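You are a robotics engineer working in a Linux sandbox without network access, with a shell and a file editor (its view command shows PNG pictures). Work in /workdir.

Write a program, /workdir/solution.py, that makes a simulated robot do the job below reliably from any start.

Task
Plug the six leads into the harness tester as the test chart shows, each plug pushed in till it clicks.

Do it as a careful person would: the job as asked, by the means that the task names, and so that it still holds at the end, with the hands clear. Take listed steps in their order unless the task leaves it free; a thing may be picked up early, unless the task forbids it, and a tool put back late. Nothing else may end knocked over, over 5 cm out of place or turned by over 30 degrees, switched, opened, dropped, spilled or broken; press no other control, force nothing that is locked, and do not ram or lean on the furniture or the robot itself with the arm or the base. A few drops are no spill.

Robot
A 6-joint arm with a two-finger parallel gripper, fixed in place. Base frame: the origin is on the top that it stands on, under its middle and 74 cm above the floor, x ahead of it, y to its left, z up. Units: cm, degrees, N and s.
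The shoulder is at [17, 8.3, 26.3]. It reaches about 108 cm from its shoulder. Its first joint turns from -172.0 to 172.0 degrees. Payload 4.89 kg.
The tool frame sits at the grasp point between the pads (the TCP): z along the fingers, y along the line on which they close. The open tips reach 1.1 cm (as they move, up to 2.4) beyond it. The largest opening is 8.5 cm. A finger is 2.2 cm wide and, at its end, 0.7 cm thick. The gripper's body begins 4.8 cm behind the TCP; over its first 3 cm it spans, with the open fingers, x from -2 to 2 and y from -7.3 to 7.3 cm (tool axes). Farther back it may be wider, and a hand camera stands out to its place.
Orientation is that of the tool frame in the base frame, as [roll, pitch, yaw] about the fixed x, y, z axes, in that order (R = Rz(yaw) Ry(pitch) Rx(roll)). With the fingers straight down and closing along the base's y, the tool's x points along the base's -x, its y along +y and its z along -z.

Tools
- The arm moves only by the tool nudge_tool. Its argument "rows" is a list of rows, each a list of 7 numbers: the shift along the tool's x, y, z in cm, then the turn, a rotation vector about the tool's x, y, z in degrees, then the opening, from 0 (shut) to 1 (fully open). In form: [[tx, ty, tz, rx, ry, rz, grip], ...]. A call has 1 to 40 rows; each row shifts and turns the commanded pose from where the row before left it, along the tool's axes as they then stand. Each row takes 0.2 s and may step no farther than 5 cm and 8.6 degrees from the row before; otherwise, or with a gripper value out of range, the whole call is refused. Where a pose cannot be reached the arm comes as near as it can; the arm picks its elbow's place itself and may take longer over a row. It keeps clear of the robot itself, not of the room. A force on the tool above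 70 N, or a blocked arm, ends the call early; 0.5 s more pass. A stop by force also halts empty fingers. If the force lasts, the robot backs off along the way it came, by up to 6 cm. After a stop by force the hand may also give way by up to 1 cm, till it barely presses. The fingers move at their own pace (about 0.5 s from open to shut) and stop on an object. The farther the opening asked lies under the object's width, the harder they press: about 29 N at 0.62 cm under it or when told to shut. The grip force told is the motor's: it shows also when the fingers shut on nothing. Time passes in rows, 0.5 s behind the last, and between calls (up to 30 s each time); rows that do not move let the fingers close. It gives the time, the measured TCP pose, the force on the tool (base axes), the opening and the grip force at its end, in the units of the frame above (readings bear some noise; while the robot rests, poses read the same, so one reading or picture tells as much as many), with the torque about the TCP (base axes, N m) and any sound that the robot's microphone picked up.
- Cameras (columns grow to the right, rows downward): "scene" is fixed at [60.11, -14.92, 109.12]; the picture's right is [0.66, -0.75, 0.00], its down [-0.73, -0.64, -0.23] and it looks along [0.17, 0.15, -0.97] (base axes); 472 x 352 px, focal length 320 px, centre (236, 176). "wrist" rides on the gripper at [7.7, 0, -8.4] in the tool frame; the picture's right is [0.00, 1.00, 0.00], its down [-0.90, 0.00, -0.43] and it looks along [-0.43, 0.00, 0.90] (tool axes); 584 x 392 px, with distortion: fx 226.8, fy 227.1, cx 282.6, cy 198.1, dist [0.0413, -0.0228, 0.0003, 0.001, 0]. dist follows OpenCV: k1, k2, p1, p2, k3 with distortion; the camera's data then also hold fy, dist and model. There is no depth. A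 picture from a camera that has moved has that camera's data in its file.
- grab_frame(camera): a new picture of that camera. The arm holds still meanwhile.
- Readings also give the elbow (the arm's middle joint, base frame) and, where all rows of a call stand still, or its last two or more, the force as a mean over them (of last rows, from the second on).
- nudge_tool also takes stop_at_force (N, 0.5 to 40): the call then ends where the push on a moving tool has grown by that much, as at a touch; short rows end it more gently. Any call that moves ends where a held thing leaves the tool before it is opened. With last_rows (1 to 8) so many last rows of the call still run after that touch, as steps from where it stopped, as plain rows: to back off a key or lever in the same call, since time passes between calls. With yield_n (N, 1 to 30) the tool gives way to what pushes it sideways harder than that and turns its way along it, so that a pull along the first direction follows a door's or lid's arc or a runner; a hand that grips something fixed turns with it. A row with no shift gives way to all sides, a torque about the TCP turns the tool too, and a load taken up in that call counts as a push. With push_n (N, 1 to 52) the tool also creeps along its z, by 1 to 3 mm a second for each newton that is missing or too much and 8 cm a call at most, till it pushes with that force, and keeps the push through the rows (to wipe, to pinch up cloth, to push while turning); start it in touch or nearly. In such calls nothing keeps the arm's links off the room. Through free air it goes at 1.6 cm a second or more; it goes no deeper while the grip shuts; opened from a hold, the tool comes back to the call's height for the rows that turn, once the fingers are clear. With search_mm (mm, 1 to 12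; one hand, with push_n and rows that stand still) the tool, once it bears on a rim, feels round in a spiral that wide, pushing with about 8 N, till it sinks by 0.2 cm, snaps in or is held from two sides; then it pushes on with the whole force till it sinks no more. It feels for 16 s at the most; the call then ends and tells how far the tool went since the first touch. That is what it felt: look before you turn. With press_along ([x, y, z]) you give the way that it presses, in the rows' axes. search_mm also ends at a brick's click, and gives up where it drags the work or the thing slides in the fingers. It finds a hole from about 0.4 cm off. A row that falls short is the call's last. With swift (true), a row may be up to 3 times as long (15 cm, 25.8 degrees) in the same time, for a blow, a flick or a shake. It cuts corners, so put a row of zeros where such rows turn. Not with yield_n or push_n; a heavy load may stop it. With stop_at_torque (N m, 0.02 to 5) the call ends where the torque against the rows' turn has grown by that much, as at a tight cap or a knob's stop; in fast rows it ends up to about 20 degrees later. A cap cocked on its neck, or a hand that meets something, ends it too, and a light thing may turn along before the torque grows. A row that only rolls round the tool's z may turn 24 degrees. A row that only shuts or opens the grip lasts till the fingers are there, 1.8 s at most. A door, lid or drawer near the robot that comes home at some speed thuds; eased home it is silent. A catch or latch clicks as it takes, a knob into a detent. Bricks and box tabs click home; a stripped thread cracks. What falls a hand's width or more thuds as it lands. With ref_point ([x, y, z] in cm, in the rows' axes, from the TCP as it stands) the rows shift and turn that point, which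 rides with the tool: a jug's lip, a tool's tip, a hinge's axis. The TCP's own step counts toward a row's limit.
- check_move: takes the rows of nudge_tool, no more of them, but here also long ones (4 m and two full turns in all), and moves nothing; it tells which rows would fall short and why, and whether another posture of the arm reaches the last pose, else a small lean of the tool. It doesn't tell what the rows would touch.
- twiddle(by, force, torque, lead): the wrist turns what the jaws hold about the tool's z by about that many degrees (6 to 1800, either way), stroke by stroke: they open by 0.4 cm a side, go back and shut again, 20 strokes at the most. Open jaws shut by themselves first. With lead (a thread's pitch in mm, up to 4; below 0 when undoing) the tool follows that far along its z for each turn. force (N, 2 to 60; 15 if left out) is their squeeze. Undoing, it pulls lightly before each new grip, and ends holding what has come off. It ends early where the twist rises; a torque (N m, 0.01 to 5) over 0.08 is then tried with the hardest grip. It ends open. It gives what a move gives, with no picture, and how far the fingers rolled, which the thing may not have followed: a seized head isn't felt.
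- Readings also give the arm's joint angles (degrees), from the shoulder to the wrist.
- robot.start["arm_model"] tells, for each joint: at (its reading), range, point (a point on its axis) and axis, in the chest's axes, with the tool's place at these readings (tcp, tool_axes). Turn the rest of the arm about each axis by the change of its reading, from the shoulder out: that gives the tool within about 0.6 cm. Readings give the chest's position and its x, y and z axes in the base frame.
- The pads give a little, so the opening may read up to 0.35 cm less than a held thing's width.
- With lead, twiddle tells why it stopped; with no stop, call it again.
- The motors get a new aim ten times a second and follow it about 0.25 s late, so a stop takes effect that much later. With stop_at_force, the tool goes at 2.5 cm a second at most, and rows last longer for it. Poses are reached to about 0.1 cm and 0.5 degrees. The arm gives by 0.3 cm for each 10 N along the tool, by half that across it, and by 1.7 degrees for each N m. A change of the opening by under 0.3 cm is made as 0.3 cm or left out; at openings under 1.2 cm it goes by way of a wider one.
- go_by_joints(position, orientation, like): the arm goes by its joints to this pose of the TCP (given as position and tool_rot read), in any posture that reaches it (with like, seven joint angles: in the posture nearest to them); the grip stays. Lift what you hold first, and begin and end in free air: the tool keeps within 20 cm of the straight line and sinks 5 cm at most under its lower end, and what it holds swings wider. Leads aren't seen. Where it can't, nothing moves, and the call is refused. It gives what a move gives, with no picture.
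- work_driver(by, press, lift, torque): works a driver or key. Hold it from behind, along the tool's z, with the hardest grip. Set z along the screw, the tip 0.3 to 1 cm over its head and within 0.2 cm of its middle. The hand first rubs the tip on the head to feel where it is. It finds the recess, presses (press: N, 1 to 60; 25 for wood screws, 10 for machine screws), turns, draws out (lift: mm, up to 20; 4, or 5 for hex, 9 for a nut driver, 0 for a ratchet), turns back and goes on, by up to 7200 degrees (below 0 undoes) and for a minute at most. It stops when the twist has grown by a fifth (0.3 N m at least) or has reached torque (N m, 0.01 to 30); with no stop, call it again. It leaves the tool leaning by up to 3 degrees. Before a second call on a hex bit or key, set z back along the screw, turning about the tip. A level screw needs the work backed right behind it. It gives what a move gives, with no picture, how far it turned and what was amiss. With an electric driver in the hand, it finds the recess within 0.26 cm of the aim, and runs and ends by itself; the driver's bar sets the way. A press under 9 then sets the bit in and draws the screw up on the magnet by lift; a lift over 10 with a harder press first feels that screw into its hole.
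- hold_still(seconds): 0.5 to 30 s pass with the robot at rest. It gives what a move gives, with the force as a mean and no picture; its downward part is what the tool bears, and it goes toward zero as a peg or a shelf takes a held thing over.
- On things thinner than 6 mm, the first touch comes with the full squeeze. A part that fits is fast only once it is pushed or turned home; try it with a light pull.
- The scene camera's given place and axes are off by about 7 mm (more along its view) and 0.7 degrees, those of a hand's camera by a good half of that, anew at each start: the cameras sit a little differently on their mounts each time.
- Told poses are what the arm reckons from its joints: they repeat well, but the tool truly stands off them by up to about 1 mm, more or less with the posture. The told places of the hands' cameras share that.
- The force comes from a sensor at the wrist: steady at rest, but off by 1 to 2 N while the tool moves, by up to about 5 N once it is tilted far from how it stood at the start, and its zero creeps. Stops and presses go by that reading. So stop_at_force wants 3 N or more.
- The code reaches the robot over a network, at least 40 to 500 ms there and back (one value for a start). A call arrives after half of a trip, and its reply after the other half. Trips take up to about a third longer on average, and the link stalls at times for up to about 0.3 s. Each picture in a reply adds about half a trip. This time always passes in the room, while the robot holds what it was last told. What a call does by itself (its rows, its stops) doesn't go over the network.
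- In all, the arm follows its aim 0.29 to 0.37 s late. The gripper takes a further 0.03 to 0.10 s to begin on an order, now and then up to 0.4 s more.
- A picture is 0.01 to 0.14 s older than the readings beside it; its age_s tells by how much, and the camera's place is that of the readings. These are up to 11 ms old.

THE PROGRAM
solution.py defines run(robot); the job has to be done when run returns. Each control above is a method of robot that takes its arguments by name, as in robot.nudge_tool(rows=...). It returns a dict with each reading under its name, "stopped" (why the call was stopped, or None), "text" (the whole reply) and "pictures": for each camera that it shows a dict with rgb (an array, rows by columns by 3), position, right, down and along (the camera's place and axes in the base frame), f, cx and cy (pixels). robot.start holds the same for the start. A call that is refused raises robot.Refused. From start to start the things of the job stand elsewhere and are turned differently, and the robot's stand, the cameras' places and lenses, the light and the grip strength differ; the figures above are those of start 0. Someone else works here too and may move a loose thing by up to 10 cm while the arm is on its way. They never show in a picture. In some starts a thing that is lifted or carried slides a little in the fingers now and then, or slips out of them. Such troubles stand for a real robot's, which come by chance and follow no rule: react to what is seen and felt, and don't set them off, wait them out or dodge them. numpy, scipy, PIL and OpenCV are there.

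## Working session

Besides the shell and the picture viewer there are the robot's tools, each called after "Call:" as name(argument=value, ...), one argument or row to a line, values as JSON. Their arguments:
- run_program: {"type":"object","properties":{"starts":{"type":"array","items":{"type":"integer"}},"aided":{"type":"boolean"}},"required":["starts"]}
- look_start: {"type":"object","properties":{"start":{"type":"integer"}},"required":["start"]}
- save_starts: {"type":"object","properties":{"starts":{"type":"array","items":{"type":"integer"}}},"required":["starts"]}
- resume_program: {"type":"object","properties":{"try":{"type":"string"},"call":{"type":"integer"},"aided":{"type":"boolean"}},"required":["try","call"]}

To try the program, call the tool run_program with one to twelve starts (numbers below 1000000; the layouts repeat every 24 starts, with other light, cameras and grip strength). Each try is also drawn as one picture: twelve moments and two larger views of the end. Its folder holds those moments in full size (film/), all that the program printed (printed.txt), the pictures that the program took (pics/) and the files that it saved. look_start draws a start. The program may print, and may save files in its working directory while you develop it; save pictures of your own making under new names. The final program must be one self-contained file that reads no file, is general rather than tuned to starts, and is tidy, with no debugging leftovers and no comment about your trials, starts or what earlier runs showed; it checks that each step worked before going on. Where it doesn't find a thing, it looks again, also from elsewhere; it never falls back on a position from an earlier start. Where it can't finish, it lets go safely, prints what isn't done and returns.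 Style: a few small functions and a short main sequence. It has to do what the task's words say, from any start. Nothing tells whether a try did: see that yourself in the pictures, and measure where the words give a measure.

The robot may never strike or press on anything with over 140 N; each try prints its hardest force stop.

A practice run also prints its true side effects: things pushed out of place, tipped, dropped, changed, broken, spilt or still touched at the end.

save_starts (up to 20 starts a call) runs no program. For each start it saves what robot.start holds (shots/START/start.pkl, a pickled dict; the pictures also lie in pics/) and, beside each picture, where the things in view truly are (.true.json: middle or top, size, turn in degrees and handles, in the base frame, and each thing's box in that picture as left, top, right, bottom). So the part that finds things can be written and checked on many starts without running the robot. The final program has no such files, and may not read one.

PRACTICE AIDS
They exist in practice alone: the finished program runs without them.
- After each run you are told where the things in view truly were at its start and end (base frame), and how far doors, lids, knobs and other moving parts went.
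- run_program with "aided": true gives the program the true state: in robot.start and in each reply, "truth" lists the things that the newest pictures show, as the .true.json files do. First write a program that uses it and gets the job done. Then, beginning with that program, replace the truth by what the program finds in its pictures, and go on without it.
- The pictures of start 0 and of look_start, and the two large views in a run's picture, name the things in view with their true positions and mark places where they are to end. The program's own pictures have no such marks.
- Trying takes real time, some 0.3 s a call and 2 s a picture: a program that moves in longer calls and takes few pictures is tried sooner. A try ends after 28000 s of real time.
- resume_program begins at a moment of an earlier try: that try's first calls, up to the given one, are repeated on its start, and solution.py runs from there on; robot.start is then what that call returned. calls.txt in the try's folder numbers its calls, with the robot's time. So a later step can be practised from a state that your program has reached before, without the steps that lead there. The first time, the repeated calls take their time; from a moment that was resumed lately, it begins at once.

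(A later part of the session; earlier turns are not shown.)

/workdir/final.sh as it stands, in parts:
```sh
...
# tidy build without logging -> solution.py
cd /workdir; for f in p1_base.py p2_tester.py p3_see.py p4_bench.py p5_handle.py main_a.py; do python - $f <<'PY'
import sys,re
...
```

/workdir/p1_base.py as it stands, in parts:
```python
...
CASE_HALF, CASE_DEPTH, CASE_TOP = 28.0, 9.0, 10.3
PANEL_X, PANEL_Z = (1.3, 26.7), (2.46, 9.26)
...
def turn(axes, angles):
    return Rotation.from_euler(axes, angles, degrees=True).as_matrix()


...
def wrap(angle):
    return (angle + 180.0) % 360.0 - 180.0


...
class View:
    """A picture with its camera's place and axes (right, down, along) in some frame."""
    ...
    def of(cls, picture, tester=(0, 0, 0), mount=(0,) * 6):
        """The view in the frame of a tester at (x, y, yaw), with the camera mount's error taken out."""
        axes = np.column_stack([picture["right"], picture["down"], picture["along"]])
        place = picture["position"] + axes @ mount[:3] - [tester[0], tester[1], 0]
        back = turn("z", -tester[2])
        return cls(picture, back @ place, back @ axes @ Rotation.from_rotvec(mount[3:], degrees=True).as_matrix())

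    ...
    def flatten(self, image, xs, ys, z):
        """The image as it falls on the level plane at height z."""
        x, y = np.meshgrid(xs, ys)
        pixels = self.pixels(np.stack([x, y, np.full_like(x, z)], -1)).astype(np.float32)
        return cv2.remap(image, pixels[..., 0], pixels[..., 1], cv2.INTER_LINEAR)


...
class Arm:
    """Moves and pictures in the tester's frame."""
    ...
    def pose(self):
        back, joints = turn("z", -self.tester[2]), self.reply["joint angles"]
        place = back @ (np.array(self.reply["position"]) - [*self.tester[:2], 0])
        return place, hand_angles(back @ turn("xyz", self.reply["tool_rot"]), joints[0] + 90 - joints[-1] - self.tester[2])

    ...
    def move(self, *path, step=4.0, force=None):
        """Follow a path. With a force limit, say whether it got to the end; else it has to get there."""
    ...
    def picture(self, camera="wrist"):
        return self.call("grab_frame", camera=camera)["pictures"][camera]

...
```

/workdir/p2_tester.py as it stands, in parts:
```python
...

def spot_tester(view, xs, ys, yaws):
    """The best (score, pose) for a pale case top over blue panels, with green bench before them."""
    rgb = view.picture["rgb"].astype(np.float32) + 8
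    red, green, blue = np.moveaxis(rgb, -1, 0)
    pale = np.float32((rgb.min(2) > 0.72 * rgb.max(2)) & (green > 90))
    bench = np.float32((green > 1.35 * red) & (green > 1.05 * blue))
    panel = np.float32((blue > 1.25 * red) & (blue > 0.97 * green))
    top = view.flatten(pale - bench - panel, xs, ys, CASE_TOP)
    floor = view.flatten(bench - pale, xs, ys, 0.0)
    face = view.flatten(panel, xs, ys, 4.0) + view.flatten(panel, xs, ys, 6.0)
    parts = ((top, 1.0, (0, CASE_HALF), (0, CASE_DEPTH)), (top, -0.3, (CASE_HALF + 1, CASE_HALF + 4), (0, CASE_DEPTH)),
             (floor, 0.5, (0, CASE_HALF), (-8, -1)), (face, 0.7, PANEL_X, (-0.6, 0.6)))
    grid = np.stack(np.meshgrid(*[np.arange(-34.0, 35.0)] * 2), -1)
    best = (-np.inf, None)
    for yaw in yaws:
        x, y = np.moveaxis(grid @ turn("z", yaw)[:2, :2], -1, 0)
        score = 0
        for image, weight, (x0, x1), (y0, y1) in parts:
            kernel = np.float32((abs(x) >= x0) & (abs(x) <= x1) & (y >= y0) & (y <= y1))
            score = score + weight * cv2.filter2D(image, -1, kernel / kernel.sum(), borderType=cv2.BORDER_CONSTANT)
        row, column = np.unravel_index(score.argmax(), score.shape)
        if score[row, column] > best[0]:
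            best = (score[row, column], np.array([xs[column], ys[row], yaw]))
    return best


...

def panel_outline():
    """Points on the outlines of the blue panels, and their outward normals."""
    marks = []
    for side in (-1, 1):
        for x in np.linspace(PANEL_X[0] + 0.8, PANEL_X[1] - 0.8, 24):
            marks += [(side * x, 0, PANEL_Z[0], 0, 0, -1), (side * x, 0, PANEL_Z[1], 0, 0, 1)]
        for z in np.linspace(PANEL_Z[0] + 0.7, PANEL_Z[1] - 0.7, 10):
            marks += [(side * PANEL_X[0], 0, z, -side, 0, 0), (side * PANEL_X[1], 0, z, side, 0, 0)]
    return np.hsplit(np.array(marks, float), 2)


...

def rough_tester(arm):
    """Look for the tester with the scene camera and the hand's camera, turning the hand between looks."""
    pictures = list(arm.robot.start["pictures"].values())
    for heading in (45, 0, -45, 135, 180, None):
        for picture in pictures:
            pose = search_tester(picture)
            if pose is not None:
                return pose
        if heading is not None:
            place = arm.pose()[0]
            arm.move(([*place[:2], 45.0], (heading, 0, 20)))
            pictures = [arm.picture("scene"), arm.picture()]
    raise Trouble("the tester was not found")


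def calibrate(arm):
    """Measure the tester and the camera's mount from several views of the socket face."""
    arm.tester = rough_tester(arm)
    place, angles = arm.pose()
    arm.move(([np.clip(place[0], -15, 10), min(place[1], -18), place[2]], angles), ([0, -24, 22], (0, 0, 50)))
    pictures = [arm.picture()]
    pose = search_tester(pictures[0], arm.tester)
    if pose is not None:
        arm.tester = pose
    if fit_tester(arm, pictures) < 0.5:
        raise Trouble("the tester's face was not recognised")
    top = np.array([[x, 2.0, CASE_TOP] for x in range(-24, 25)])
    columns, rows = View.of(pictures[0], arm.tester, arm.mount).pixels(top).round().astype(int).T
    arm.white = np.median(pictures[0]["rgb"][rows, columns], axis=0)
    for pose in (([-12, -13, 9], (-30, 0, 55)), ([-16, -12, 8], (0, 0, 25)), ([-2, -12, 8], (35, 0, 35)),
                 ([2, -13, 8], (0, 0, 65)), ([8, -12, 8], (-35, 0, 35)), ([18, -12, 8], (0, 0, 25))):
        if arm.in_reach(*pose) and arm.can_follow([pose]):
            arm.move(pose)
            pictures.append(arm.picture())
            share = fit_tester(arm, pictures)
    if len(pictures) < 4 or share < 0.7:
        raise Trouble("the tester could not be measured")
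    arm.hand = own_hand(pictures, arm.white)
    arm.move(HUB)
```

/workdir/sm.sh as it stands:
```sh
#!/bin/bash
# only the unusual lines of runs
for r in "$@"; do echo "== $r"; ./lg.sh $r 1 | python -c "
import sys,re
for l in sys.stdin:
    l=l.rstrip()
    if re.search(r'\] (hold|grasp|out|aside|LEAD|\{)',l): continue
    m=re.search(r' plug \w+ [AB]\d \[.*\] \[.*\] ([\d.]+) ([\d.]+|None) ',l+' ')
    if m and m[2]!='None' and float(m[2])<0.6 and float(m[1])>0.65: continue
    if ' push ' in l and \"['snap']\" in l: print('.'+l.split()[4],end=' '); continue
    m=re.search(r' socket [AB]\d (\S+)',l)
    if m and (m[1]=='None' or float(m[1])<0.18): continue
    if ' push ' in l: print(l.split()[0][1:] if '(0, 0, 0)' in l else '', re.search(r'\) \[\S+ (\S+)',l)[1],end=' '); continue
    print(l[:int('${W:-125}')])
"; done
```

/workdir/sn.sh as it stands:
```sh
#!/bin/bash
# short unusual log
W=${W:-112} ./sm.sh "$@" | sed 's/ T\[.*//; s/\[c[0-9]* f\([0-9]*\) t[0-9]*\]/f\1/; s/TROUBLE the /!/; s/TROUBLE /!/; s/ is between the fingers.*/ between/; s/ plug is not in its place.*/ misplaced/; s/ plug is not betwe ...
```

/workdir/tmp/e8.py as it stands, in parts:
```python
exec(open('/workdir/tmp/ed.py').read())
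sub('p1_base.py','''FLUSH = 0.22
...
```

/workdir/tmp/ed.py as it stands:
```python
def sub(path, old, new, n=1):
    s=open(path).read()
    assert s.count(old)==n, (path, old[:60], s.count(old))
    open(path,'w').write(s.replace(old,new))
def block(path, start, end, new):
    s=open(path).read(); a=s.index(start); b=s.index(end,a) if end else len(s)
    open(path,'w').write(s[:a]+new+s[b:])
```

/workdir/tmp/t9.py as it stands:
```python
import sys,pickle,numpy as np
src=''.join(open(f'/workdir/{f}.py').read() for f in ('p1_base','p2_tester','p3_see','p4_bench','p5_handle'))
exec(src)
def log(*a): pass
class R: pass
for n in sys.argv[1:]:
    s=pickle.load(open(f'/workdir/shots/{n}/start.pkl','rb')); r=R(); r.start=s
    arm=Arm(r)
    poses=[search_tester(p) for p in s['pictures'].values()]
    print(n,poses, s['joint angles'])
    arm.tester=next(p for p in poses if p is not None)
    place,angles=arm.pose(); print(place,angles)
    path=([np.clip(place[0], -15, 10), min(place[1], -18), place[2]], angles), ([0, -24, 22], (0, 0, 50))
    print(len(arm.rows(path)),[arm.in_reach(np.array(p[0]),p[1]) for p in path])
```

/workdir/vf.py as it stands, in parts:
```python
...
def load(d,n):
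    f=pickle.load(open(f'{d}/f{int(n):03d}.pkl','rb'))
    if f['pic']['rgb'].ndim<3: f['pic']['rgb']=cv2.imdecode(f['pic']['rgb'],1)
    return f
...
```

View /workdir/tmp/a.png

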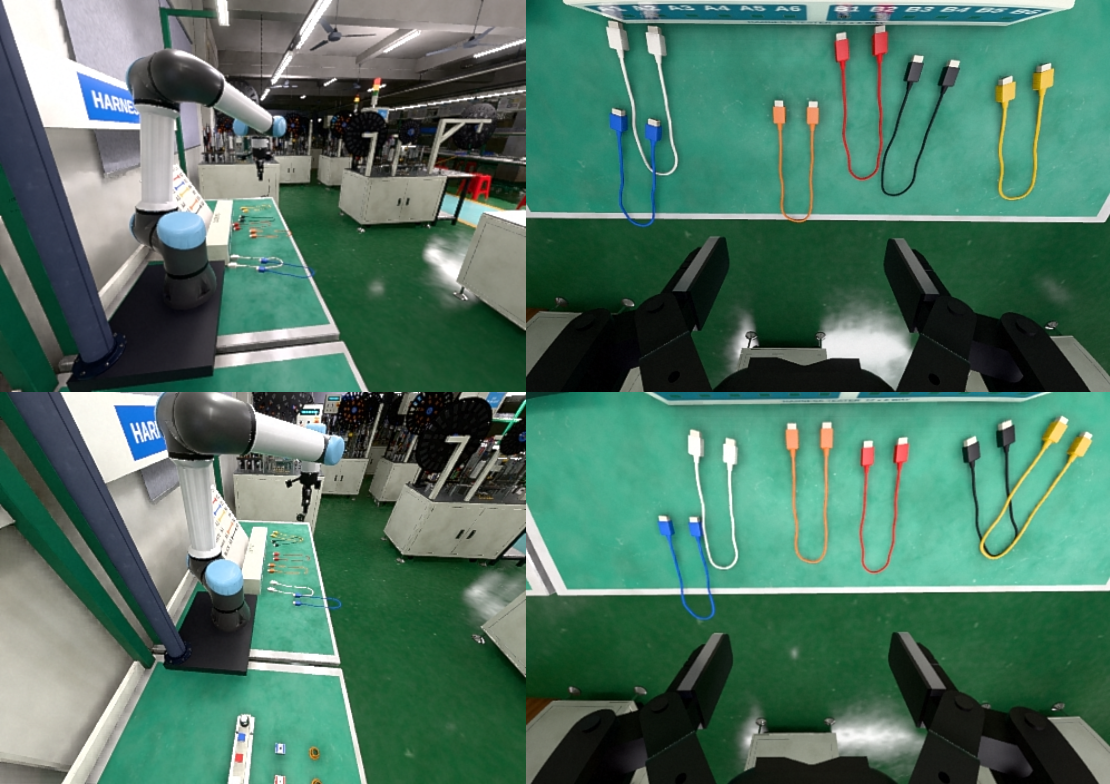

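Call:
save_starts(
  starts=[110,115,117,134,139,141,158,163,165,182,187,189,206,211,213,230,235,237,254,259],
)

```text
shots/110: start.pkl, pics/000_scene.true.json, pics/000_wrist.true.json
shots/115: start.pkl, pics/000_scene.true.json, pics/000_wrist.true.json
shots/117: start.pkl, pics/000_scene.true.json, pics/000_wrist.true.json
shots/134: start.pkl, pics/000_scene.true.json, pics/000_wrist.true.json
shots/139: start.pkl, pics/000_scene.true.json, pics/000_wrist.true.json
shots/141: start.pkl, pics/000_scene.true.json, pics/000_wrist.true.json
shots/158: start.pkl, pics/000_scene.true.json, pics/000_wrist.true.json
shots/163: start.pkl, pics/000_scene.true.json, pics/000_wrist.true.json
shots/165: start.pkl, pics/000_scene.true.json, pics/000_wrist.true.json
shots/182: start.pkl, pics/000_scene.true.json, pics/000_wrist.true.json
shots/187: start.pkl, pics/000_scene.true.json, pics/000_wrist.true.json
shots/189: start.pkl, pics/000_scene.true.json, pics/000_wrist.true.json
shots/206: start.pkl, pics/000_scene.true.json, pics/000_wrist.true.json
shots/211: start.pkl, pics/000_scene.true.json, pics/000_wrist.true.json
shots/213: start.pkl, pics/000_scene.true.json, pics/000_wrist.true.json
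shots/230: start.pkl, pics/000_scene.true.json, pics/000_wrist.true.json
shots/235: start.pkl, pics/000_scene.true.json, pics/000_wrist.true.json
shots/237: start.pkl, pics/000_scene.true.json, pics/000_wrist.true.json
shots/254: start.pkl, pics/000_scene.true.json, pics/000_wrist.true.json
shots/259: start.pkl, pics/000_scene.true.json, pics/000_wrist.true.json
```

Call:
save_starts(
  starts=[104,118,128,142,152,166,176,190,200,214,224,238,248,262,261,278,283,285,272,286],
)

```text
shots/104: start.pkl, pics/000_scene.true.json, pics/000_wrist.true.json
shots/118: start.pkl, pics/000_scene.true.json, pics/000_wrist.true.json
shots/128: start.pkl, pics/000_scene.true.json, pics/000_wrist.true.json
shots/142: start.pkl, pics/000_scene.true.json, pics/000_wrist.true.json
shots/152: start.pkl, pics/000_scene.true.json, pics/000_wrist.true.json
shots/166: start.pkl, pics/000_scene.true.json, pics/000_wrist.true.json
shots/176: start.pkl, pics/000_scene.true.json, pics/000_wrist.true.json
shots/190: start.pkl, pics/000_scene.true.json, pics/000_wrist.true.json
shots/200: start.pkl, pics/000_scene.true.json, pics/000_wrist.true.json
shots/214: start.pkl, pics/000_scene.true.json, pics/000_wrist.true.json
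shots/224: start.pkl, pics/000_scene.true.json, pics/000_wrist.true.json
shots/238: start.pkl, pics/000_scene.true.json, pics/000_wrist.true.json
shots/248: start.pkl, pics/000_scene.true.json, pics/000_wrist.true.json
shots/262: start.pkl, pics/000_scene.true.json, pics/000_wrist.true.json
shots/261: start.pkl, pics/000_scene.true.json, pics/000_wrist.true.json
shots/278: start.pkl, pics/000_scene.true.json, pics/000_wrist.true.json
shots/283: start.pkl, pics/000_scene.true.json, pics/000_wrist.true.json
shots/285: start.pkl, pics/000_scene.true.json, pics/000_wrist.true.json
shots/272: start.pkl, pics/000_scene.true.json, pics/000_wrist.true.json
shots/286: start.pkl, pics/000_scene.true.json, pics/000_wrist.true.json
```

Call:
save_starts(
  starts=[96,97,98,99,100,101,102,103,105,106,107,108,109,111,112,113,114,116,119,120],
)

```text
shots/96: start.pkl, pics/000_scene.true.json, pics/000_wrist.true.json
shots/97: start.pkl, pics/000_scene.true.json, pics/000_wrist.true.json
shots/98: start.pkl, pics/000_scene.true.json, pics/000_wrist.true.json
shots/99: start.pkl, pics/000_scene.true.json, pics/000_wrist.true.json
shots/100: start.pkl, pics/000_scene.true.json, pics/000_wrist.true.json
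shots/101: start.pkl, pics/000_scene.true.json, pics/000_wrist.true.json
shots/102: start.pkl, pics/000_scene.true.json, pics/000_wrist.true.json
shots/103: start.pkl, pics/000_scene.true.json, pics/000_wrist.true.json
shots/105: start.pkl, pics/000_scene.true.json, pics/000_wrist.true.json
shots/106: start.pkl, pics/000_scene.true.json, pics/000_wrist.true.json
shots/107: start.pkl, pics/000_scene.true.json, pics/000_wrist.true.json
shots/108: start.pkl, pics/000_scene.true.json, pics/000_wrist.true.json
shots/109: start.pkl, pics/000_scene.true.json, pics/000_wrist.true.json
shots/111: start.pkl, pics/000_scene.true.json, pics/000_wrist.true.json
shots/112: start.pkl, pics/000_scene.true.json, pics/000_wrist.true.json
shots/113: start.pkl, pics/000_scene.true.json, pics/000_wrist.true.json
shots/114: start.pkl, pics/000_scene.true.json, pics/000_wrist.true.json
shots/116: start.pkl, pics/000_scene.true.json, pics/000_wrist.true.json
shots/119: start.pkl, pics/000_scene.true.json, pics/000_wrist.true.json
shots/120: start.pkl, pics/000_scene.true.json, pics/000_wrist.true.json
```

Call:
save_starts(
  starts=[121,122,123,124,125,126,127,129,130,131,132,133,135,136,137,138,140,143,144,145],
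)

```text
shots/121: start.pkl, pics/000_scene.true.json, pics/000_wrist.true.json
shots/122: start.pkl, pics/000_scene.true.json, pics/000_wrist.true.json
shots/123: start.pkl, pics/000_scene.true.json, pics/000_wrist.true.json
shots/124: start.pkl, pics/000_scene.true.json, pics/000_wrist.true.json
shots/125: start.pkl, pics/000_scene.true.json, pics/000_wrist.true.json
shots/126: start.pkl, pics/000_scene.true.json, pics/000_wrist.true.json
shots/127: start.pkl, pics/000_scene.true.json, pics/000_wrist.true.json
shots/129: start.pkl, pics/000_scene.true.json, pics/000_wrist.true.json
shots/130: start.pkl, pics/000_scene.true.json, pics/000_wrist.true.json
shots/131: start.pkl, pics/000_scene.true.json, pics/000_wrist.true.json
shots/132: start.pkl, pics/000_scene.true.json, pics/000_wrist.true.json
shots/133: start.pkl, pics/000_scene.true.json, pics/000_wrist.true.json
shots/135: start.pkl, pics/000_scene.true.json, pics/000_wrist.true.json
shots/136: start.pkl, pics/000_scene.true.json, pics/000_wrist.true.json
shots/137: start.pkl, pics/000_scene.true.json, pics/000_wrist.true.json
shots/138: start.pkl, pics/000_scene.true.json, pics/000_wrist.true.json
shots/140: start.pkl, pics/000_scene.true.json, pics/000_wrist.true.json
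shots/143: start.pkl, pics/000_scene.true.json, pics/000_wrist.true.json
shots/144: start.pkl, pics/000_scene.true.json, pics/000_wrist.true.json
shots/145: start.pkl, pics/000_scene.true.json, pics/000_wrist.true.json
```

```bash
cd /workdir; nproc
python - <<'E'
import json,pickle,glob,numpy as np
print([ (x['name'],x.get('centre'),x.get('yaw')) for x in json.load(open('shots/91/pics/000_scene.true.json'))][:40] if isinstance(json.load(open('shots/91/pics/000_scene.true.json')),list) else list(json.load(open('shots/91/pics/000_scene.true.json'))))
T={}
for f in sorted(glob.glob('runs/03[0-7]_start*/calib.pkl')):
    n=int(f.split('start')[1].split('/')[0]); t=pickle.load(open(f,'rb'))[0]; T.setdefault(n%24,[]).append((n,t.round(1).tolist()))
for k in sorted(T): print(k,T[k])
pickle.dump({k:np.array(v[0][1]) for k,v in T.items()},open('tmp/testers.pkl','wb'))
E
```

```text
2
['time_s', 'things']
0 [(0, [76.1, 19.4, -0.1]), (72, [76.0, 19.3, -0.2])]
1 [(1, [76.1, 19.5, 0.1]), (25, [76.0, 19.6, 0.0]), (49, [76.1, 19.6, 0.1])]
2 [(2, [76.1, 19.6, -0.1]), (26, [76.0, 19.7, -0.0]), (50, [75.9, 19.5, -0.1])]
3 [(3, [76.0, 19.5, 0.0]), (3, [76.0, 19.5, -0.0]), (75, [76.1, 19.6, -0.1])]
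4 [(4, [75.9, 19.5, -0.1]), (76, [76.1, 19.5, -0.0])]
5 [(5, [75.9, 19.5, -0.1]), (29, [76.1, 19.6, 0.0]), (53, [76.0, 19.5, 0.0])]
6 [(6, [75.9, 19.7, -0.1]), (30, [76.2, 19.4, 0.0]), (54, [75.9, 19.5, 0.0])]
7 [(7, [76.1, 19.4, -0.1]), (79, [75.9, 19.7, 0.0])]
8 [(8, [45.5, -23.7, 135.1]), (32, [45.5, -23.7, 135.1]), (32, [45.5, -23.7, 135.1]), (56, [45.6, -23.8, 135.0])]
9 [(9, [76.1, 19.6, -0.1]), (81, [76.0, 19.6, 0.0])]
10 [(10, [76.1, 19.4, -0.0]), (34, [76.0, 19.5, 0.1]), (58, [76.1, 19.5, 0.0])]
11 [(11, [75.9, 19.7, 0.2]), (83, [75.9, 19.5, -0.0])]
12 [(12, [76.0, 19.4, 0.0]), (36, [76.0, 19.5, -0.0]), (60, [76.0, 19.4, -0.1])]
13 [(13, [76.0, 19.3, -0.0]), (85, [76.1, 19.5, -0.0])]
14 [(14, [10.5, 46.0, 90.0]), (14, [10.5, 46.0, 90.0]), (38, [10.3, 45.9, 90.0]), (62, [10.3, 46.0, 90.1])]
15 [(15, [76.0, 19.5, 0.0]), (39, [76.1, 19.6, -0.0]), (39, [76.1, 19.6, -0.0]), (63, [76.1, 19.5, -0.1])]
16 [(16, [76.0, 19.5, -0.0]), (88, [75.9, 19.6, -0.0])]
17 [(17, [76.0, 19.6, -0.0]), (41, [76.2, 19.6, -0.1]), (65, [76.0, 19.5, 0.1])]
18 [(18, [76.0, 19.5, -0.0]), (42, [75.9, 19.6, 0.0]), (66, [76.0, 19.5, -0.1])]
19 [(19, [15.4, 51.0, 90.0])]
20 [(20, [76.1, 19.6, -0.0]), (92, [75.9, 19.7, 0.0])]
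21 [(21, [15.4, 51.1, 89.9])]
22 [(22, [45.6, -23.6, 134.9]), (22, [45.5, -23.6, 134.9]), (94, [45.7, -23.7, 135.1])]
23 [(23, [76.2, 19.5, -0.0]), (47, [76.0, 19.4, 0.0]), (71, [76.0, 19.4, -0.0])]
```

```bash
cd /workdir; cat > tmp/lib.py <<'E'
import sys,pickle,glob,time,numpy as np
exec(''.join(open(f'/workdir/{f}.py').read() for f in ('p1_base','p2_tester','p3_see','p4_bench','p5_handle')))
np.set_printoptions(suppress=True,linewidth=200)
def log(*a): pass
class R: pass
TESTERS=pickle.load(open('/workdir/tmp/testers.pkl','rb'))
SHOTS=sorted(int(d.split('/')[-1]) for d in glob.glob('/workdir/shots/*'))
def start(n):
    r=R(); r.start=pickle.load(open(f'/workdir/shots/{n}/start.pkl','rb')); return r
E
cat > tmp/t10.py <<'E'
exec(open('/workdir/tmp/lib.py').read())
H=[]
for n in SHOTS:
    arm=Arm(start(n)); t=TESTERS[n%24]; arm.tester=t
    p,a=arm.pose(); sc=View.of(arm.robot.start['pictures']['scene'],t)
    H.append([n,n%24,*p,*a,*sc.place])
H=np.array(H)
for name,ks in (('A',[k for k in range(24) if k not in (8,22,14,19,21)]),('14',[14]),('19',[19]),('21',[21]),('C',[8,22])):
    h=H[np.isin(H[:,1],ks)]; print(name,len(h),'min',h[:,2:].min(0).round(),'max',h[:,2:].max(0).round())
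E
python tmp/t10.py
python - <<'E'
import cv2,numpy as np
ns=[110,115,117,134,139,141,158,163,165,182,187,189,206,211,213,230,104,118,128,142,96,97,98,99,100,101,102,103,105,106]
ims=[cv2.putText(cv2.resize(cv2.imread(f'/workdir/shots/{n}/pics/000_scene.png'),(236,176)),str(n),(3,15),0,.5,(255,0,255),2) for n in ns]
cv2.imwrite('/workdir/tmp/a.png',np.vstack([np.hstack(ims[i:i+6]) for i in range(0,30,6)]))
E
```

```text
A 59 min [-46. -52.  29.  90.  -0.  -0. -71. -84.  56.] max [-13.  29.  39.  90.   0.   0.  60. -28. 136.]
14 9 min [-15. -43.  26.  -0.  -0.  -0. -13. -31.  55.] max [  1.  24.  40.   0.   0.   0.  32. -29. 111.]
19 10 min [ -23.  -38.   31.   -0.   -0.   -0. -115.  -25.   55.] max [ 6. 16. 39.  0.  0.  0. 14. -6. 72.]
21 10 min [ -33.  -30.   30.   -0.   -0.   -0. -100.  -47.   56.] max [ 14.  27.  40.   0.   0.   0.  26.  -7. 143.]
C 18 min [-11. -41.  29. -45.  -0.  -0. -14. -59.  56.] max [ 32.  19.  40. -45.   0.   0.  91.  22.  72.]
```

View /workdir/tmp/a.png

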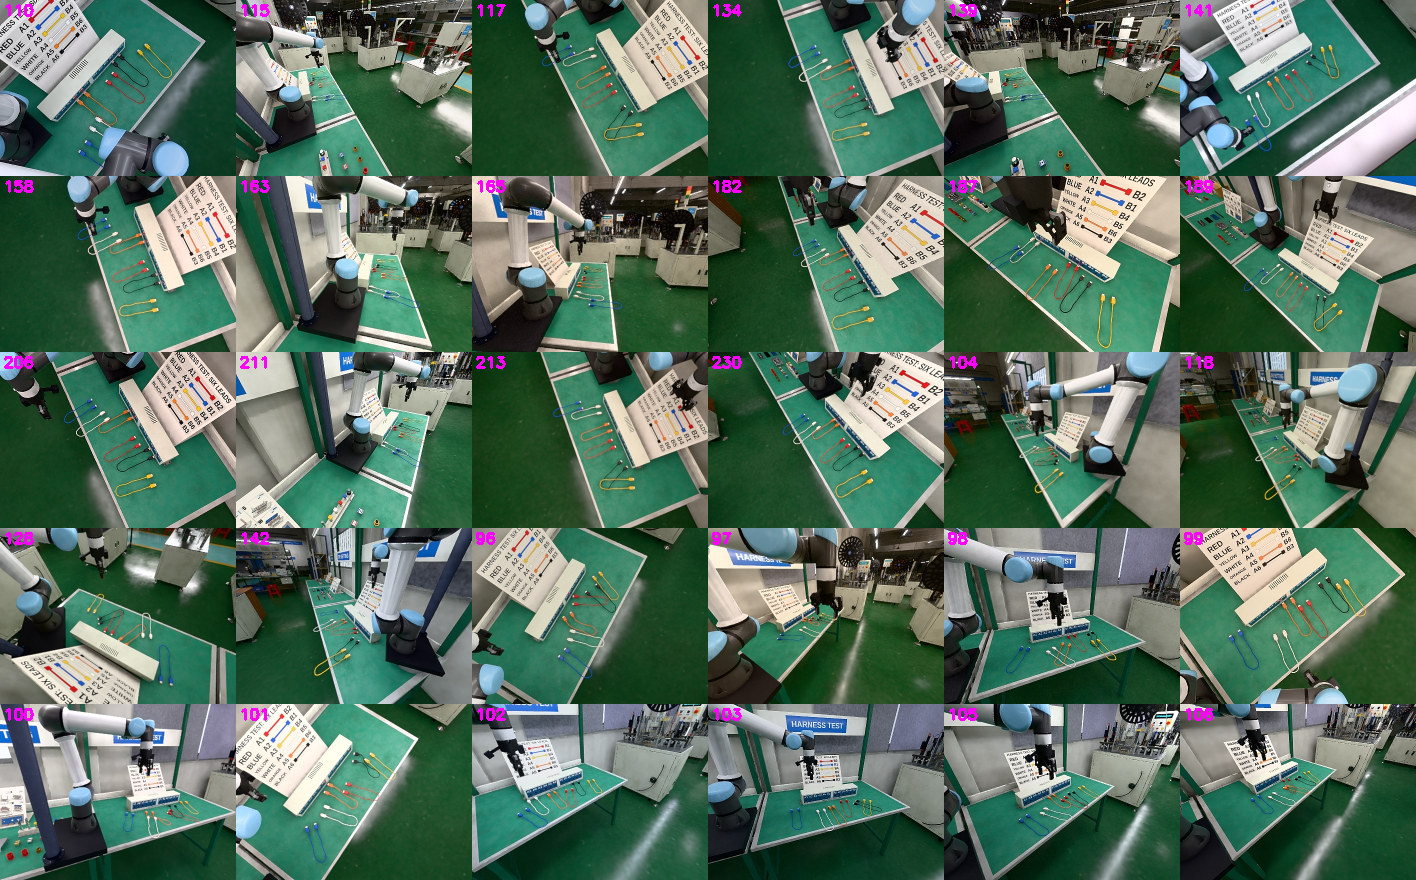

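```bash
cd /workdir; cat > tmp/t11.py <<'E'
exec(open('/workdir/tmp/lib.py').read())
def err(p,t): 
    d=turn('z',-t[2])[:2,:2]@(p[:2]-t[:2]); return np.r_[d,wrap(p[2]-t[2])]
t0=time.time(); good=[]
for n in SHOTS:
    t=TESTERS[n%24]; out=[]
    for k,pic in start(n).start['pictures'].items():
        view=View.of(pic); span=np.arange(-130.,130)
        near=spot_tester(view,span,span,np.arange(-60,300,6.))[1]
        span=np.arange(-45.,46); s,p=spot_tester(view,near[0]+span,near[1]+span,near[2]+np.arange(-8,8.5))
        e=err(p,t); out.append((k,round(float(s),2),e.round().tolist(),abs(e).max()<8))
    if not out[0][3] or out[0][1]<1.75: print(n,n%24,out)
    good.append([out[0][1],out[0][3],out[1][1],out[1][3]])
g=np.array(good,float)
for i in (0,2): print('true',np.percentile(g[g[:,i+1]==1,i],[0,10,50,100]),'false',np.percentile(g[g[:,i+1]==0,i],[0,50,90,100]),g[:,i+1].mean())
print(time.time()-t0)
E
python tmp/t11.py
```

```text
91 19 [('scene', 2.06, [-34.0, 51.0, -139.0], np.False_), ('wrist', 1.51, [-0.0, 0.0, 0.0], np.True_)]
93 21 [('scene', 2.08, [-34.0, 52.0, -139.0], np.False_), ('wrist', 1.38, [4.0, -67.0, -179.0], np.False_)]
115 19 [('scene', 2.03, [-23.0, 49.0, -149.0], np.False_), ('wrist', 1.55, [0.0, -1.0, 0.0], np.True_)]
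128 8 [('scene', 1.67, [24.0, -73.0, 129.0], np.False_), ('wrist', 2.13, [-1.0, -0.0, -0.0], np.True_)]
139 19 [('scene', 1.66, [-3.0, -92.0, -139.0], np.False_), ('wrist', 1.1, [-3.0, 31.0, 177.0], np.False_)]
163 19 [('scene', 2.01, [-36.0, 47.0, -141.0], np.False_), ('wrist', 1.41, [-1.0, -67.0, -179.0], np.False_)]
237 21 [('scene', 2.16, [-35.0, 49.0, -139.0], np.False_), ('wrist', 1.52, [8.0, -60.0, -161.0], np.False_)]
238 22 [('scene', 1.92, [13.0, 87.0, -59.0], np.False_), ('wrist', 1.35, [24.0, -83.0, -172.0], np.False_)]
283 19 [('scene', 1.68, [-57.0, -93.0, 169.0], np.False_), ('wrist', 1.32, [-2.0, -75.0, -179.0], np.False_)]
true [1.87  2.608 2.88  3.13 ] false [1.66  2.01  2.096 2.16 ] 0.9150943396226415
true [1.15  1.369 1.995 2.97 ] false [0.89  1.265 1.9   2.13 ] 0.5660377358490566
267.9170982837677
```

```bash
cd /workdir; cat > tmp/t12.py <<'E'
exec(open('/workdir/tmp/lib.py').read())
def err(p,t): 
    d=turn('z',-t[2])[:2,:2]@(p[:2]-t[:2]); return np.r_[d,wrap(p[2]-t[2])]
def maps(view,xs,ys):
    rgb = view.picture["rgb"].astype(np.float32) + 8
    red, green, blue = np.moveaxis(rgb, -1, 0)
    pale = np.float32((rgb.min(2) > 0.72 * rgb.max(2)) & (green > 90))
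    bench = np.float32((green > 1.35 * red) & (green > 1.05 * blue))
    teal = bench*(blue > 0.62*green)
    panel = np.float32((blue > 1.25 * red) & (blue > 0.97 * green))
    lead = np.float32(red > 1.6*blue)
    f=lambda im,z: view.flatten(im,xs,ys,z)
    return dict(top=f(pale-bench-panel,CASE_TOP),floor=f(bench-pale,0.),teal=f(teal,0.),face=f(panel,4.)+f(panel,6.),lead=f(cv2.dilate(lead,np.ones((5,5))),0.5),seen=f(pale*0+1,0.))
step=2.; xs=np.arange(-130.,130,step)
grid=np.stack(np.meshgrid(*[np.arange(-54.,55,step)]*2),-1)
parts=dict(top=('top',(0,28),(0,9)),end=('top',(29,33),(0,9)),floor=('floor',(0,28),(-8,-1)),face=('face',PANEL_X,(-1.1,1.1)),
 teal=('teal',(0,42),(-29,-1)),lead=('lead',(0,35),(-28,-2)),seen=('seen',(0,42),(-29,-1)))
yaws=np.arange(-60,300,6.)
K={}
for yaw in yaws:
    x,y=np.moveaxis(grid@turn('z',yaw)[:2,:2],-1,0)
    for k,(m,(x0,x1),(y0,y1)) in parts.items():
        ker=np.float32((abs(x)>=x0)&(abs(x)<=x1)&(y>=y0)&(y<=y1)); K[yaw,k]=ker/ker.sum()
out={}
for n in SHOTS:
    t=TESTERS[n%24]
    M=[maps(View.of(p),xs,xs) for p in start(n).start['pictures'].values()]
    F=np.array([[[cv2.filter2D(m[parts[k][0]],-1,K[yaw,k],borderType=cv2.BORDER_CONSTANT) for yaw in yaws] for k in parts] for m in M])
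    Y,yy,xx=np.meshgrid(yaws,xs,xs,indexing='ij')
    ok=(np.hypot(xx-t[0],yy-t[1])<9)&(abs(wrap(Y-t[2]))<10)
    far=(np.hypot(xx-t[0],yy-t[1])>16)|(abs(wrap(Y-t[2]))>20)
    base=(F[:,0]-.3*F[:,1]+.5*F[:,2]+.7*F[:,3]); keep=((base.max(0)>0.8)|ok)
    out[n]=(F[:,:,keep].astype(np.float16),ok[keep],far[keep])
pickle.dump(out,open('/workdir/tmp/feat.pkl','wb'))
E
time python tmp/t12.py; cat > tmp/t13.py <<'E'
import pickle,numpy as np
np.set_printoptions(suppress=True,precision=2,linewidth=200)
D=pickle.load(open('/workdir/tmp/feat.pkl','rb'))
def ev(name,fn):
    r=np.array([(n,(s:=fn(F.astype(np.float32)))[ok].max(),s[far].max()) for n,(F,ok,far) in D.items()])
    m=r[:,1]-r[:,2]; i=np.argsort(m)[:6]
    print(name,'true',np.percentile(r[:,1],[0,5,50]),'false',np.percentile(r[:,2],[50,95,100]),'worst',[(int(r[k,0]),round(m[k],2)) for k in i])
base=lambda F:(F[:,0]-.3*F[:,1]+.5*F[:,2]+.7*F[:,3])
ev('sum',lambda F:base(F).sum(0))
ev('sum+teal',lambda F:(base(F)+F[:,4]).sum(0))
ev('sum+teal+lead',lambda F:(base(F)+F[:,4]+4*np.minimum(F[:,5],.15)).sum(0))
ev('max*teal*lead',lambda F:base(F).max(0)*F[:,4].max(0)*np.minimum(F[:,5].max(0)/.08,1))
ev('sum*teal*lead',lambda F:base(F).sum(0)*F[:,4].max(0)*np.minimum(F[:,5].max(0)/.08,1))
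ev('sum*lead',lambda F:base(F).sum(0)*np.minimum(F[:,5].max(0)/.08,1))
ev('sum*teal',lambda F:base(F).sum(0)*F[:,4].max(0))
T=np.array([F[:,:,ok][:,:,base(F[:,:,ok].astype(np.float32)).sum(0).argmax()] for F,ok,far in D.values()]).astype(float)
for q in (0,5,50,100): print(q,np.percentile(T,q,axis=0).tolist().__repr__() if 0 else np.percentile(T,q,axis=0))
E
python tmp/t13.py
```

```text
sum true [1.26 2.02 3.93] false [2.5  3.41 3.85] worst [(283, np.float64(-0.88)), (163, np.float64(-0.45)), (139, np.float64(-0.24)), (91, np.float64(-0.14)), (93, np.float64(0.02)), (143, np.float64(0.33))]
sum+teal true [2.6  3.51 5.5 ] false [4.02 4.88 5.29] worst [(91, np.float64(0.12)), (283, np.float64(0.16)), (163, np.float64(0.22)), (143, np.float64(0.27)), (93, np.float64(0.35)), (238, np.float64(0.41))]
sum+teal+lead true [3.24 4.29 6.41] false [4.9  5.69 6.19] worst [(91, np.float64(0.08)), (163, np.float64(0.11)), (283, np.float64(0.24)), (139, np.float64(0.32)), (190, np.float64(0.46)), (238, np.float64(0.48))]
max*teal*lead true [0.77 1.25 2.25] false [1.42 1.69 1.88] worst [(139, np.float64(-0.11)), (163, np.float64(-0.03)), (91, np.float64(0.06)), (283, np.float64(0.13)), (286, np.float64(0.21)), (19, np.float64(0.22))]
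sum*teal*lead true [0.95 1.72 3.14] false [2.08 2.87 3.24] worst [(283, np.float64(0.13)), (91, np.float64(0.23)), (238, np.float64(0.27)), (259, np.float64(0.28)), (163, np.float64(0.28)), (139, np.float64(0.32))]
sum*lead true [1.26 1.98 3.83] false [2.45 3.41 3.79] worst [(283, np.float64(-0.88)), (139, np.float64(-0.24)), (163, np.float64(-0.16)), (91, np.float64(0.14)), (259, np.float64(0.37)), (93, np.float64(0.37))]
sum*teal true [0.95 1.74 3.21] false [2.12 2.91 3.31] worst [(283, np.float64(0.13)), (91, np.float64(0.2)), (163, np.float64(0.22)), (259, np.float64(0.24)), (238, np.float64(0.27)), (139, np.float64(0.32))]
0 [[ 0.58 -1.    0.15  0.    0.71  0.04  0.99]
 [-0.06 -1.   -0.99  0.    0.17  0.01  0.18]]
5 [[ 0.74 -1.    0.51  0.    0.77  0.07  1.  ]
 [ 0.   -1.   -0.67  0.    0.45  0.04  0.54]]
50 [[ 0.94 -0.78  0.75  1.71  0.84  0.13  1.  ]
 [ 0.54 -0.37  0.68  0.53  0.73  0.11  0.98]]
100 [[1.   1.   0.95 2.   0.92 0.24 1.  ]
 [1.   0.41 0.95 1.84 0.91 0.39 1.  ]]
real	2m32.943s
user	2m28.400s
sys	0m4.607s
```

```bash
cd /workdir; cat > tmp/e9.py <<'E'
exec(open('/workdir/tmp/ed.py').read())
block('p2_tester.py','def spot_tester(','def panel_outline(','''def tester_clues(picture, xs, ys):
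    """Maps of where a picture shows the pale case top, the green bench and the blue panels, each at its height."""
    view, rgb = View.of(picture), picture["rgb"].astype(np.float32) + 8
    red, green, blue = np.moveaxis(rgb, -1, 0)
    pale = np.float32((rgb.min(2) > 0.72 * rgb.max(2)) & (green > 90))
    greens = np.float32((green > 1.35 * red) & (green > 1.05 * blue))
    panel = np.float32((blue > 1.25 * red) & (blue > 0.97 * green))
    layers = ((pale - greens - panel, CASE_TOP), (greens - pale, 0.0), (greens * (blue > 0.62 * green), 0.0), (panel, 4.0), (panel, 6.0))
    return np.array([view.flatten(image, xs, ys, z) for image, z in layers])


def spot_tester(pictures, middle, span, step, yaws):
    """The best (score, pose) about some middle for a case top over panels, with the bench before them."""
    xs, ys = np.array(middle)[:2, None] + np.arange(-span, span + 1, step)
    top, floor, mat, low, high = sum(tester_clues(picture, xs, ys) for picture in pictures)
    parts = ((top, 1.0, (0, CASE_HALF), (0, CASE_DEPTH)), (top, -0.3, (CASE_HALF + 1, CASE_HALF + 5), (0, CASE_DEPTH)),
             (floor, 0.5, (0, CASE_HALF), (-8, -1)), (mat, 1.5, (0, 42), (-29, -1)), (low + high, 0.7, PANEL_X, (-0.6 * step, 0.6 * step)))
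    grid = np.stack(np.meshgrid(*[np.arange(-52.0, 53.0, step)] * 2), -1)
    best = (-np.inf, None)
    for yaw in yaws:
        x, y = np.moveaxis(grid @ turn("z", yaw)[:2, :2], -1, 0)
        score = 0
        for image, weight, (x0, x1), (y0, y1) in parts:
            kernel = np.float32((abs(x) >= x0) & (abs(x) <= x1) & (y >= y0) & (y <= y1))
            score = score + weight * cv2.filter2D(image, -1, kernel / kernel.sum(), borderType=cv2.BORDER_CONSTANT)
        row, column = np.unravel_index(score.argmax(), score.shape)
        if score[row, column] > best[0]:
            best = (score[row, column], np.array([xs[column], ys[row], wrap(yaw)]))
    return best


def search_tester(pictures, near=None):
    """The score and the rough pose of the tester in the base frame, from all of some pictures."""
    if near is None:
        near = spot_tester(pictures, (0, 0), 140.0, 2.0, np.arange(-180.0, 180.0, 6.0))[1]
    return spot_tester(pictures, near, 56.0, 1.0, near[2] + np.arange(-8.0, 8.5))


''')
block('p2_tester.py','def rough_tester(','def calibrate(','''def rough_tester(arm):
    """Look for the tester with both cameras; while it shows poorly, look on from higher up, turning the hand."""
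    pictures = list(arm.robot.start["pictures"].values())
    place, angles = arm.pose()
    for swing in (0, -75, 75):
        if search_tester(pictures)[0] > 5:
            break
        arm.move(([*place[:2], 48.0], arm.pose()[1]), ([*place[:2], 48.0], angles + [swing, 0, 0]))
        pictures.append(arm.picture())
    return search_tester(pictures)[1]


''')
sub('p2_tester.py','''    pose = search_tester(pictures[0], arm.tester)
    if pose is not None:
        arm.tester = pose
''','''    arm.tester = search_tester(pictures, arm.tester)[1]
''')
E
mkdir -p old/v7b; cp p?_*.py main_a.py old/v7b/; python tmp/e9.py; cat > tmp/t11.py <<'E'
exec(open('/workdir/tmp/lib.py').read())
def err(p,t): 
    d=turn('z',-t[2])[:2,:2]@(p[:2]-t[:2]); return np.r_[d,wrap(p[2]-t[2])]
t0=time.time(); E=[]
for n in SHOTS:
    t=TESTERS[n%24]; s,p=search_tester(list(start(n).start['pictures'].values())); e=err(p,t); E.append([s,*e])
    if s<5 or abs(e).max()>4: print(n,n%24,round(float(s),2),e.round())
print(np.percentile(E,[0,5,50,95,100],axis=0).round(1),time.time()-t0)
E
python tmp/t11.py
```

```text
14 14 4.83 [ 0. -0.  0.]
91 19 4.96 [2. 0. 0.]
93 21 4.51 [-8. -1.  0.]
97 1 6.33 [-4. -0.  2.]
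110 14 4.49 [1. 1. 0.]
117 21 4.69 [1. 0. 0.]
139 19 3.96 [ 1. -1.  2.]
152 8 5.7 [-4.  1. -0.]
158 14 4.77 [-1.  0.  0.]
163 19 4.43 [ 0. -1.  1.]
190 22 4.89 [0. 1. 0.]
206 14 4.09 [1. 1. 0.]
238 22 4.91 [ 2.  1. -2.]
259 19 4.77 [ 1.  0. -1.]
283 19 3.31 [-4. -2.  2.]
[[ 3.3 -8.1 -2.5 -3. ]
 [ 4.6 -2.  -1.5 -1.9]
 [ 6.5 -0.   0.   0.1]
 [ 7.9  1.6  1.5  2. ]
 [ 8.7  3.   2.4  3. ]] 93.15379786491394
```

```bash
cd /workdir; for s in 85 88 ; do ./sn.sh 037_start$s | cut -c1-130 | head -75; done
```

```text
== 037_start85
f14 regrip [-4 0 0] 1.92
.A6 .B3 f27 plug red A1 [2.38 -11.72 0.8] [9.2 0 0] 0.84 0.81
f29 pull red 1.05 0.19 [] [2.9 -15 2.5] [9 0 5] lift 4.0 by [13 -1.9]
f29 pull stopped p[14.29 -16.42 6.51] a[-31.1 0.2 5.2] F[-1.2 1.5 0.3]
.A1 f37 plug red B2 [6.81 -11.33 1.21] [-93 18.2 -11.8] 0.89 0.79
f39 pull red nose 0.73 0.3 [] [7.4 -11.8 3.1] [-79 18 10] lift 0.3 by [6.3 3.7]
f39 pinch 1.92
c153 0.07 c155 -0.09 c157 -0.09 c159 0.06 .B2 f50 plug orange B6 [1.87 -4.67 0.8] [23.9 0 0] 0.81 0.72
f52 !fingers came down on something
f59 plug orange B6 [1.98 -4.76 0.8] [23.4 0 0] 0.78 1.58
f61 pull orange 1.63 0.21 [] [4.6 -10.5 2.5] [27 0 5] lift 0.7 by [10.8 -13.7]
f61 pull stopped p[10.97 -18.27 3.11] a[10.9 0.3 5.4] F[-0.2 1.5 1.1]
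f65 regrip [1 0 0] 1.92
f66 failed the orange plug did not get to B6
f66 lay down [8.3 -8.8 0.8] [-2 0 0] 0
f66 !orange plug did not get to B6
f87 plug orange A5 [-3.68 -2.3 0.8] [53.8 0 0] 0.43 0.85
f90 caught p[-0.95 -5.56 5.06] a[39.9 0 47.3] F[-1.9 -1.4 2.6]
f90 failed the orange plug did not get to A5
f90 lay down [-2.4 -3.8 0.8] [41 0 0] 0
f90 !orange plug did not get to A5
f95 plug orange A5 [0.83 -4.27 0.8] [44.6 0 0] 0.81 0.61
f96 ['heard: pop']
f96 caught p[0.24 -5.79 9.82] a[37.1 -0.4 22] F[-0.8 -0.5 1.4]
f96 failed the orange plug did not get to A5
f96 lay down [0.7 -4.1 0.8] [43 0 0] 0
f96 !orange plug did not get to A5
.A5 .B2 f125 caught p[8.68 -7.2 10.08] a[4.5 0.1 32.5] F[-4.8 1.1 0.7]
f125 failed the white plug did not get to B5
f125 lay down [-13.8 -4.3 0.8] [17 0 0] 0
f125 !white plug did not get to B5
f132 plug white B5 [-13.59 -2.83 0.8] [46.5 0 0] 0.8 2.73
f134 pull white 2.48 0.14 ['white'] [-10.1 -6.2 2.7] [47 0 25] lift 0.7 by [10.5 -17.1]
f134 pull stopped p[-5.79 -13.22 3.37] a[58.3 0.2 25.4] F[-2.6 0.4 1.9]
f137 plug white B5 [-11.16 -8.03 0.99] [59.1 0 -8.6] 0.86 0.87
f140 regrip [57 0 -9] 1.92
f141 caught p[-1.58 -9.81 10.09] a[41.6 0.6 25.8] F[-3.2 -0.2 1.1]
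f141 caught p[-7.56 -9.36 10.34] a[54.7 -0.6 23.5] F[1.8 0 0.3]
f141 failed the white plug did not get to B5
f141 lay down [-9.9 -8.8 0.9] [59 0 -9] 0
f141 ['heard: pop']
f141 !white plug did not get to B5
f147 socket A1 0.26
f152 tamp A1 [] p[-24.41 -4.77 6.24
.B5 f162 plug white A4 [-15.53 -8.18 0.8] [65.5 0 0] 0.74 0.88
f164 pull white 1.89 0.79 [] [-10.1 -10.1 2.7] [95 0 25] lift 0.7 by [10.8 -10.2]
f164 pull stopped p[-9.23 -10.95 3.38] a[97 -0.3 25.3] F[-0.9 -1 0.8]
f168 regrip [100 0 0] 1.92
.A4 f176 plug red B2 [9.28 -10 1.19] [-30.1 18.8 -3.2] 0.82 1.49
f178 pull red nose 2.01 1.32 [] [9.9 -10.2 3.1] [-30 19 19] lift 0.3 by [-2.4 4]
f178 !red lead was not gripped alone
f183 plug red B2 [9.82 -7.76 1.29] [-43.8 -0 19.4] 0.76 1.4
f185 pull red 1.98 0.78 [] [7.2 -10.7 2.5] [140 0 5] lift 4.0 by [-3 -0.5]
f185 pinch 0.04
f185 !red lead was not gripped alone
f190 plug red B2 [9.83 -7.85 1.31] [-44.9 -0 19.8] 0.77 1.4
f192 pull red 1.75 0.67 [] [7.3 -10.6 2.7] [-41 0 25] lift 0.7 by [-3 -0.4]
f192 pinch 0.0
f192 !red lead was not gripped alone
f197 plug red B2 [9.93 -7.88 1.25] [-42.6 -0 15] 0.75 1.56
f199 pull red nose 2.09 0.79 [] [10.5 -6.9 3.4] [-29 0 15] lift 0.3 by [4.8 -1.7]
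f199 pinch 1.63
f199 pull stopped p[12.18 -7.3 3.76] a[-40.4 0 15] F[-1.3 2 0.3]
f202 plug red B2 [10.86 -8.15 1.16] [-47.2 -0 15.8] 0.64 1.57
f202 !red missed
f207 plug red B2 [11.63 -8.2 1.25] [-56.4 -0 18.5] 0.68 1.47
f209 !red missed
f214 plug red B2 [10.54 -7.65 1.18] [-55.2 -0 16.9] 0.74 0.63
f215 regrip [-57 0 17] 1.59
f216 lay down [5.5 -7.9 0.8] [-48 0 0] 30
f220 lay down [3.3 -7.4 0.8] [-31 0 0] -30
.B1 .A2 .A3 .B4 f253 tamp A1 [] p[-24.4 -4.75 6.29
f253 tamp A6 [] p[-3.53 -4.75 6.15] a
f253 tamp B3 [] p[11.83 -4.71 6.16] a
== 037_start88
.A1 c64 0.64 .B2 f27 regrip [-4 0 0] 1.91
.A6 .B3 f40 plug orange B6 [-3.84 -9.36 0.8] [3 0 0] 0.73 1.01
f42 pull orange nose 0.99 0.49 [] [-3.9 -9.3 2.8] [17 0 22] lift 0.3 by [3.9 2.2]
f42 pinch 1.91
f45 plug orange B6 [-0 -7.28 0.8] [-7.4 0 0] 0.74 0.61
f46 !another lead between
f53 plug orange B6 [-0.03 -7.19 0.8] [-7 0 0] 0.71 1.44
f55 pull orange nose 1.45 0.41 [] [-0 -7.1 2.8] [-7 0 22] lift 0.3 by [4.2 1.5]
f55 pinch 1.88
f55 pull stopped p[1.98 -6.34 3.18] a[-16.7 -0.3 21.8] F[-1.2 1.2 2.3]
f58 plug orange B6 [1.1 -6.89 0.8] [-9.6 0 0] 0.69 1.33
f61 !another lead between
f61 ['heard: pop']
f75 plug orange A5 [-9.53 -9.64 0.8] [6.7 0 0] 0.83 0.8
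f104 lay down [22.7 -5.2 1] [-69 0 -5] 30
f108 lay down [22.5 -4.9 1] [-65 0 -6] 30
f112 lay down [22.2 -5 1.2] [-63 0 -8] 30
f118 plug black A6 [-15.05 -2.16 1.26] [36.5 0 -11.6] 0.74 1.3
f120 pull black 3.03 0.92 ['white'] [-1.7 -16.6 2.8] [84 0 5] lift 0.7 by [8 -6.6]
f120 pull stopped p[3.11 -20.52 3.53] a[83.7 -0.3 4.9] F[0.9 3.2 1.2]
f123 plug black A6 [-9.07 -2.48 0.8] [15.2 0 0] 0.49 1.08
f124 caught p[-7.98 -6.55 5.62] a[15 0 46.8] F[1.7 1 0.2]
f124 failed the black plug did not get to A6
f124 lay down [-8.5 -4.4 0.8] [15 0 0] 0
f124 !black plug did not get to A6
f129 plug black A6 [-9.21 -6.02 0.8] [28.4 0 0] 0.59 0.34
f129 !black missed
f143 plug black A6 [-7.92 -5.1 0.8] [13.8 0 0] 0.64 0.84
f145 pull black 2.11 0.6 [] [-3.1 -8 2.7] [60 0 25] lift 0.7 by [4.2 -17]
f145 pull stopped p[-1.66 -13.63 3.49] a[60.2 -0.1 25] F[-0.6 1.8 2]
f148 plug black A6 [-7.69 -10.11 0.87] [32.9 -16.7 -0.1] 0.84 0.6
f148 !fingers ran into something
f153 plug black A6 [-7.69 -9.86 0.8] [32.7 0 0] 0.84 0.68
f153 ['heard: pop']
.A6 .B5 .A4 .B1 .A2 f194 plug yellow A3 [26.81 -10.29 0.8] [-0.4 0 0] 0.92 None
f196 pull yellow 1.15 0.46 [] [26.4 -18.1 2.7] [-29 0 25] lift 0.7 by [-9.2 -5.3]
.A3 .B4 f213 tamp B2 [] p[7.75 -4.9 6.18] a
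f213 tamp B3 [] p[11.91 -4.91 6.28] a
f233 plug orange B6 [20.46 -6.08 0.8] [-93.3 0 0] 0.77 None
f245 plug orange B6 [20.49 -6.06 0.8] [-93.3 0 0] 0.77 None
f257 plug orange B6 [20.49 -6.07 0.8] [-93.3 0 0] 0.77 None
f269 plug orange B6 [20.5 -6.04 0.8] [-93.3 0 0] 0.77 None
f281 plug orange A5 [-12.43 -2.4 0.8] [46.1 -0 -7.8] 0.48 1.95
f282 !another lead between
f298 !orange plug is no longer there
f314 !orange plug is no longer there
f330 !orange plug is no longer there
f356 plug orange B6 [20.47 -6.07 0.8] [-93.5 0 0] 0.77 None
f370 plug orange B6 [20.49 -6.07 0.8] [-93.6 0 0] 0.77 None
f384 plug orange B6 [20.46 -6.08 0.8] [-93.6 0 0] 0.76 None
f398 plug orange B6 [20.48 -6.05 0.8] [-93.2 0 0] 0.77 None
f412 !orange plug is no longer there
f428 !orange plug is no longer there
f444 !orange plug is no longer there
f460 !orange plug is no longer there
f486 plug orange B6 [20.49 -6.05 0.8] [-93.4 0 0] 0.76 None
f488 CAPPED ['A5', 'B6']
```

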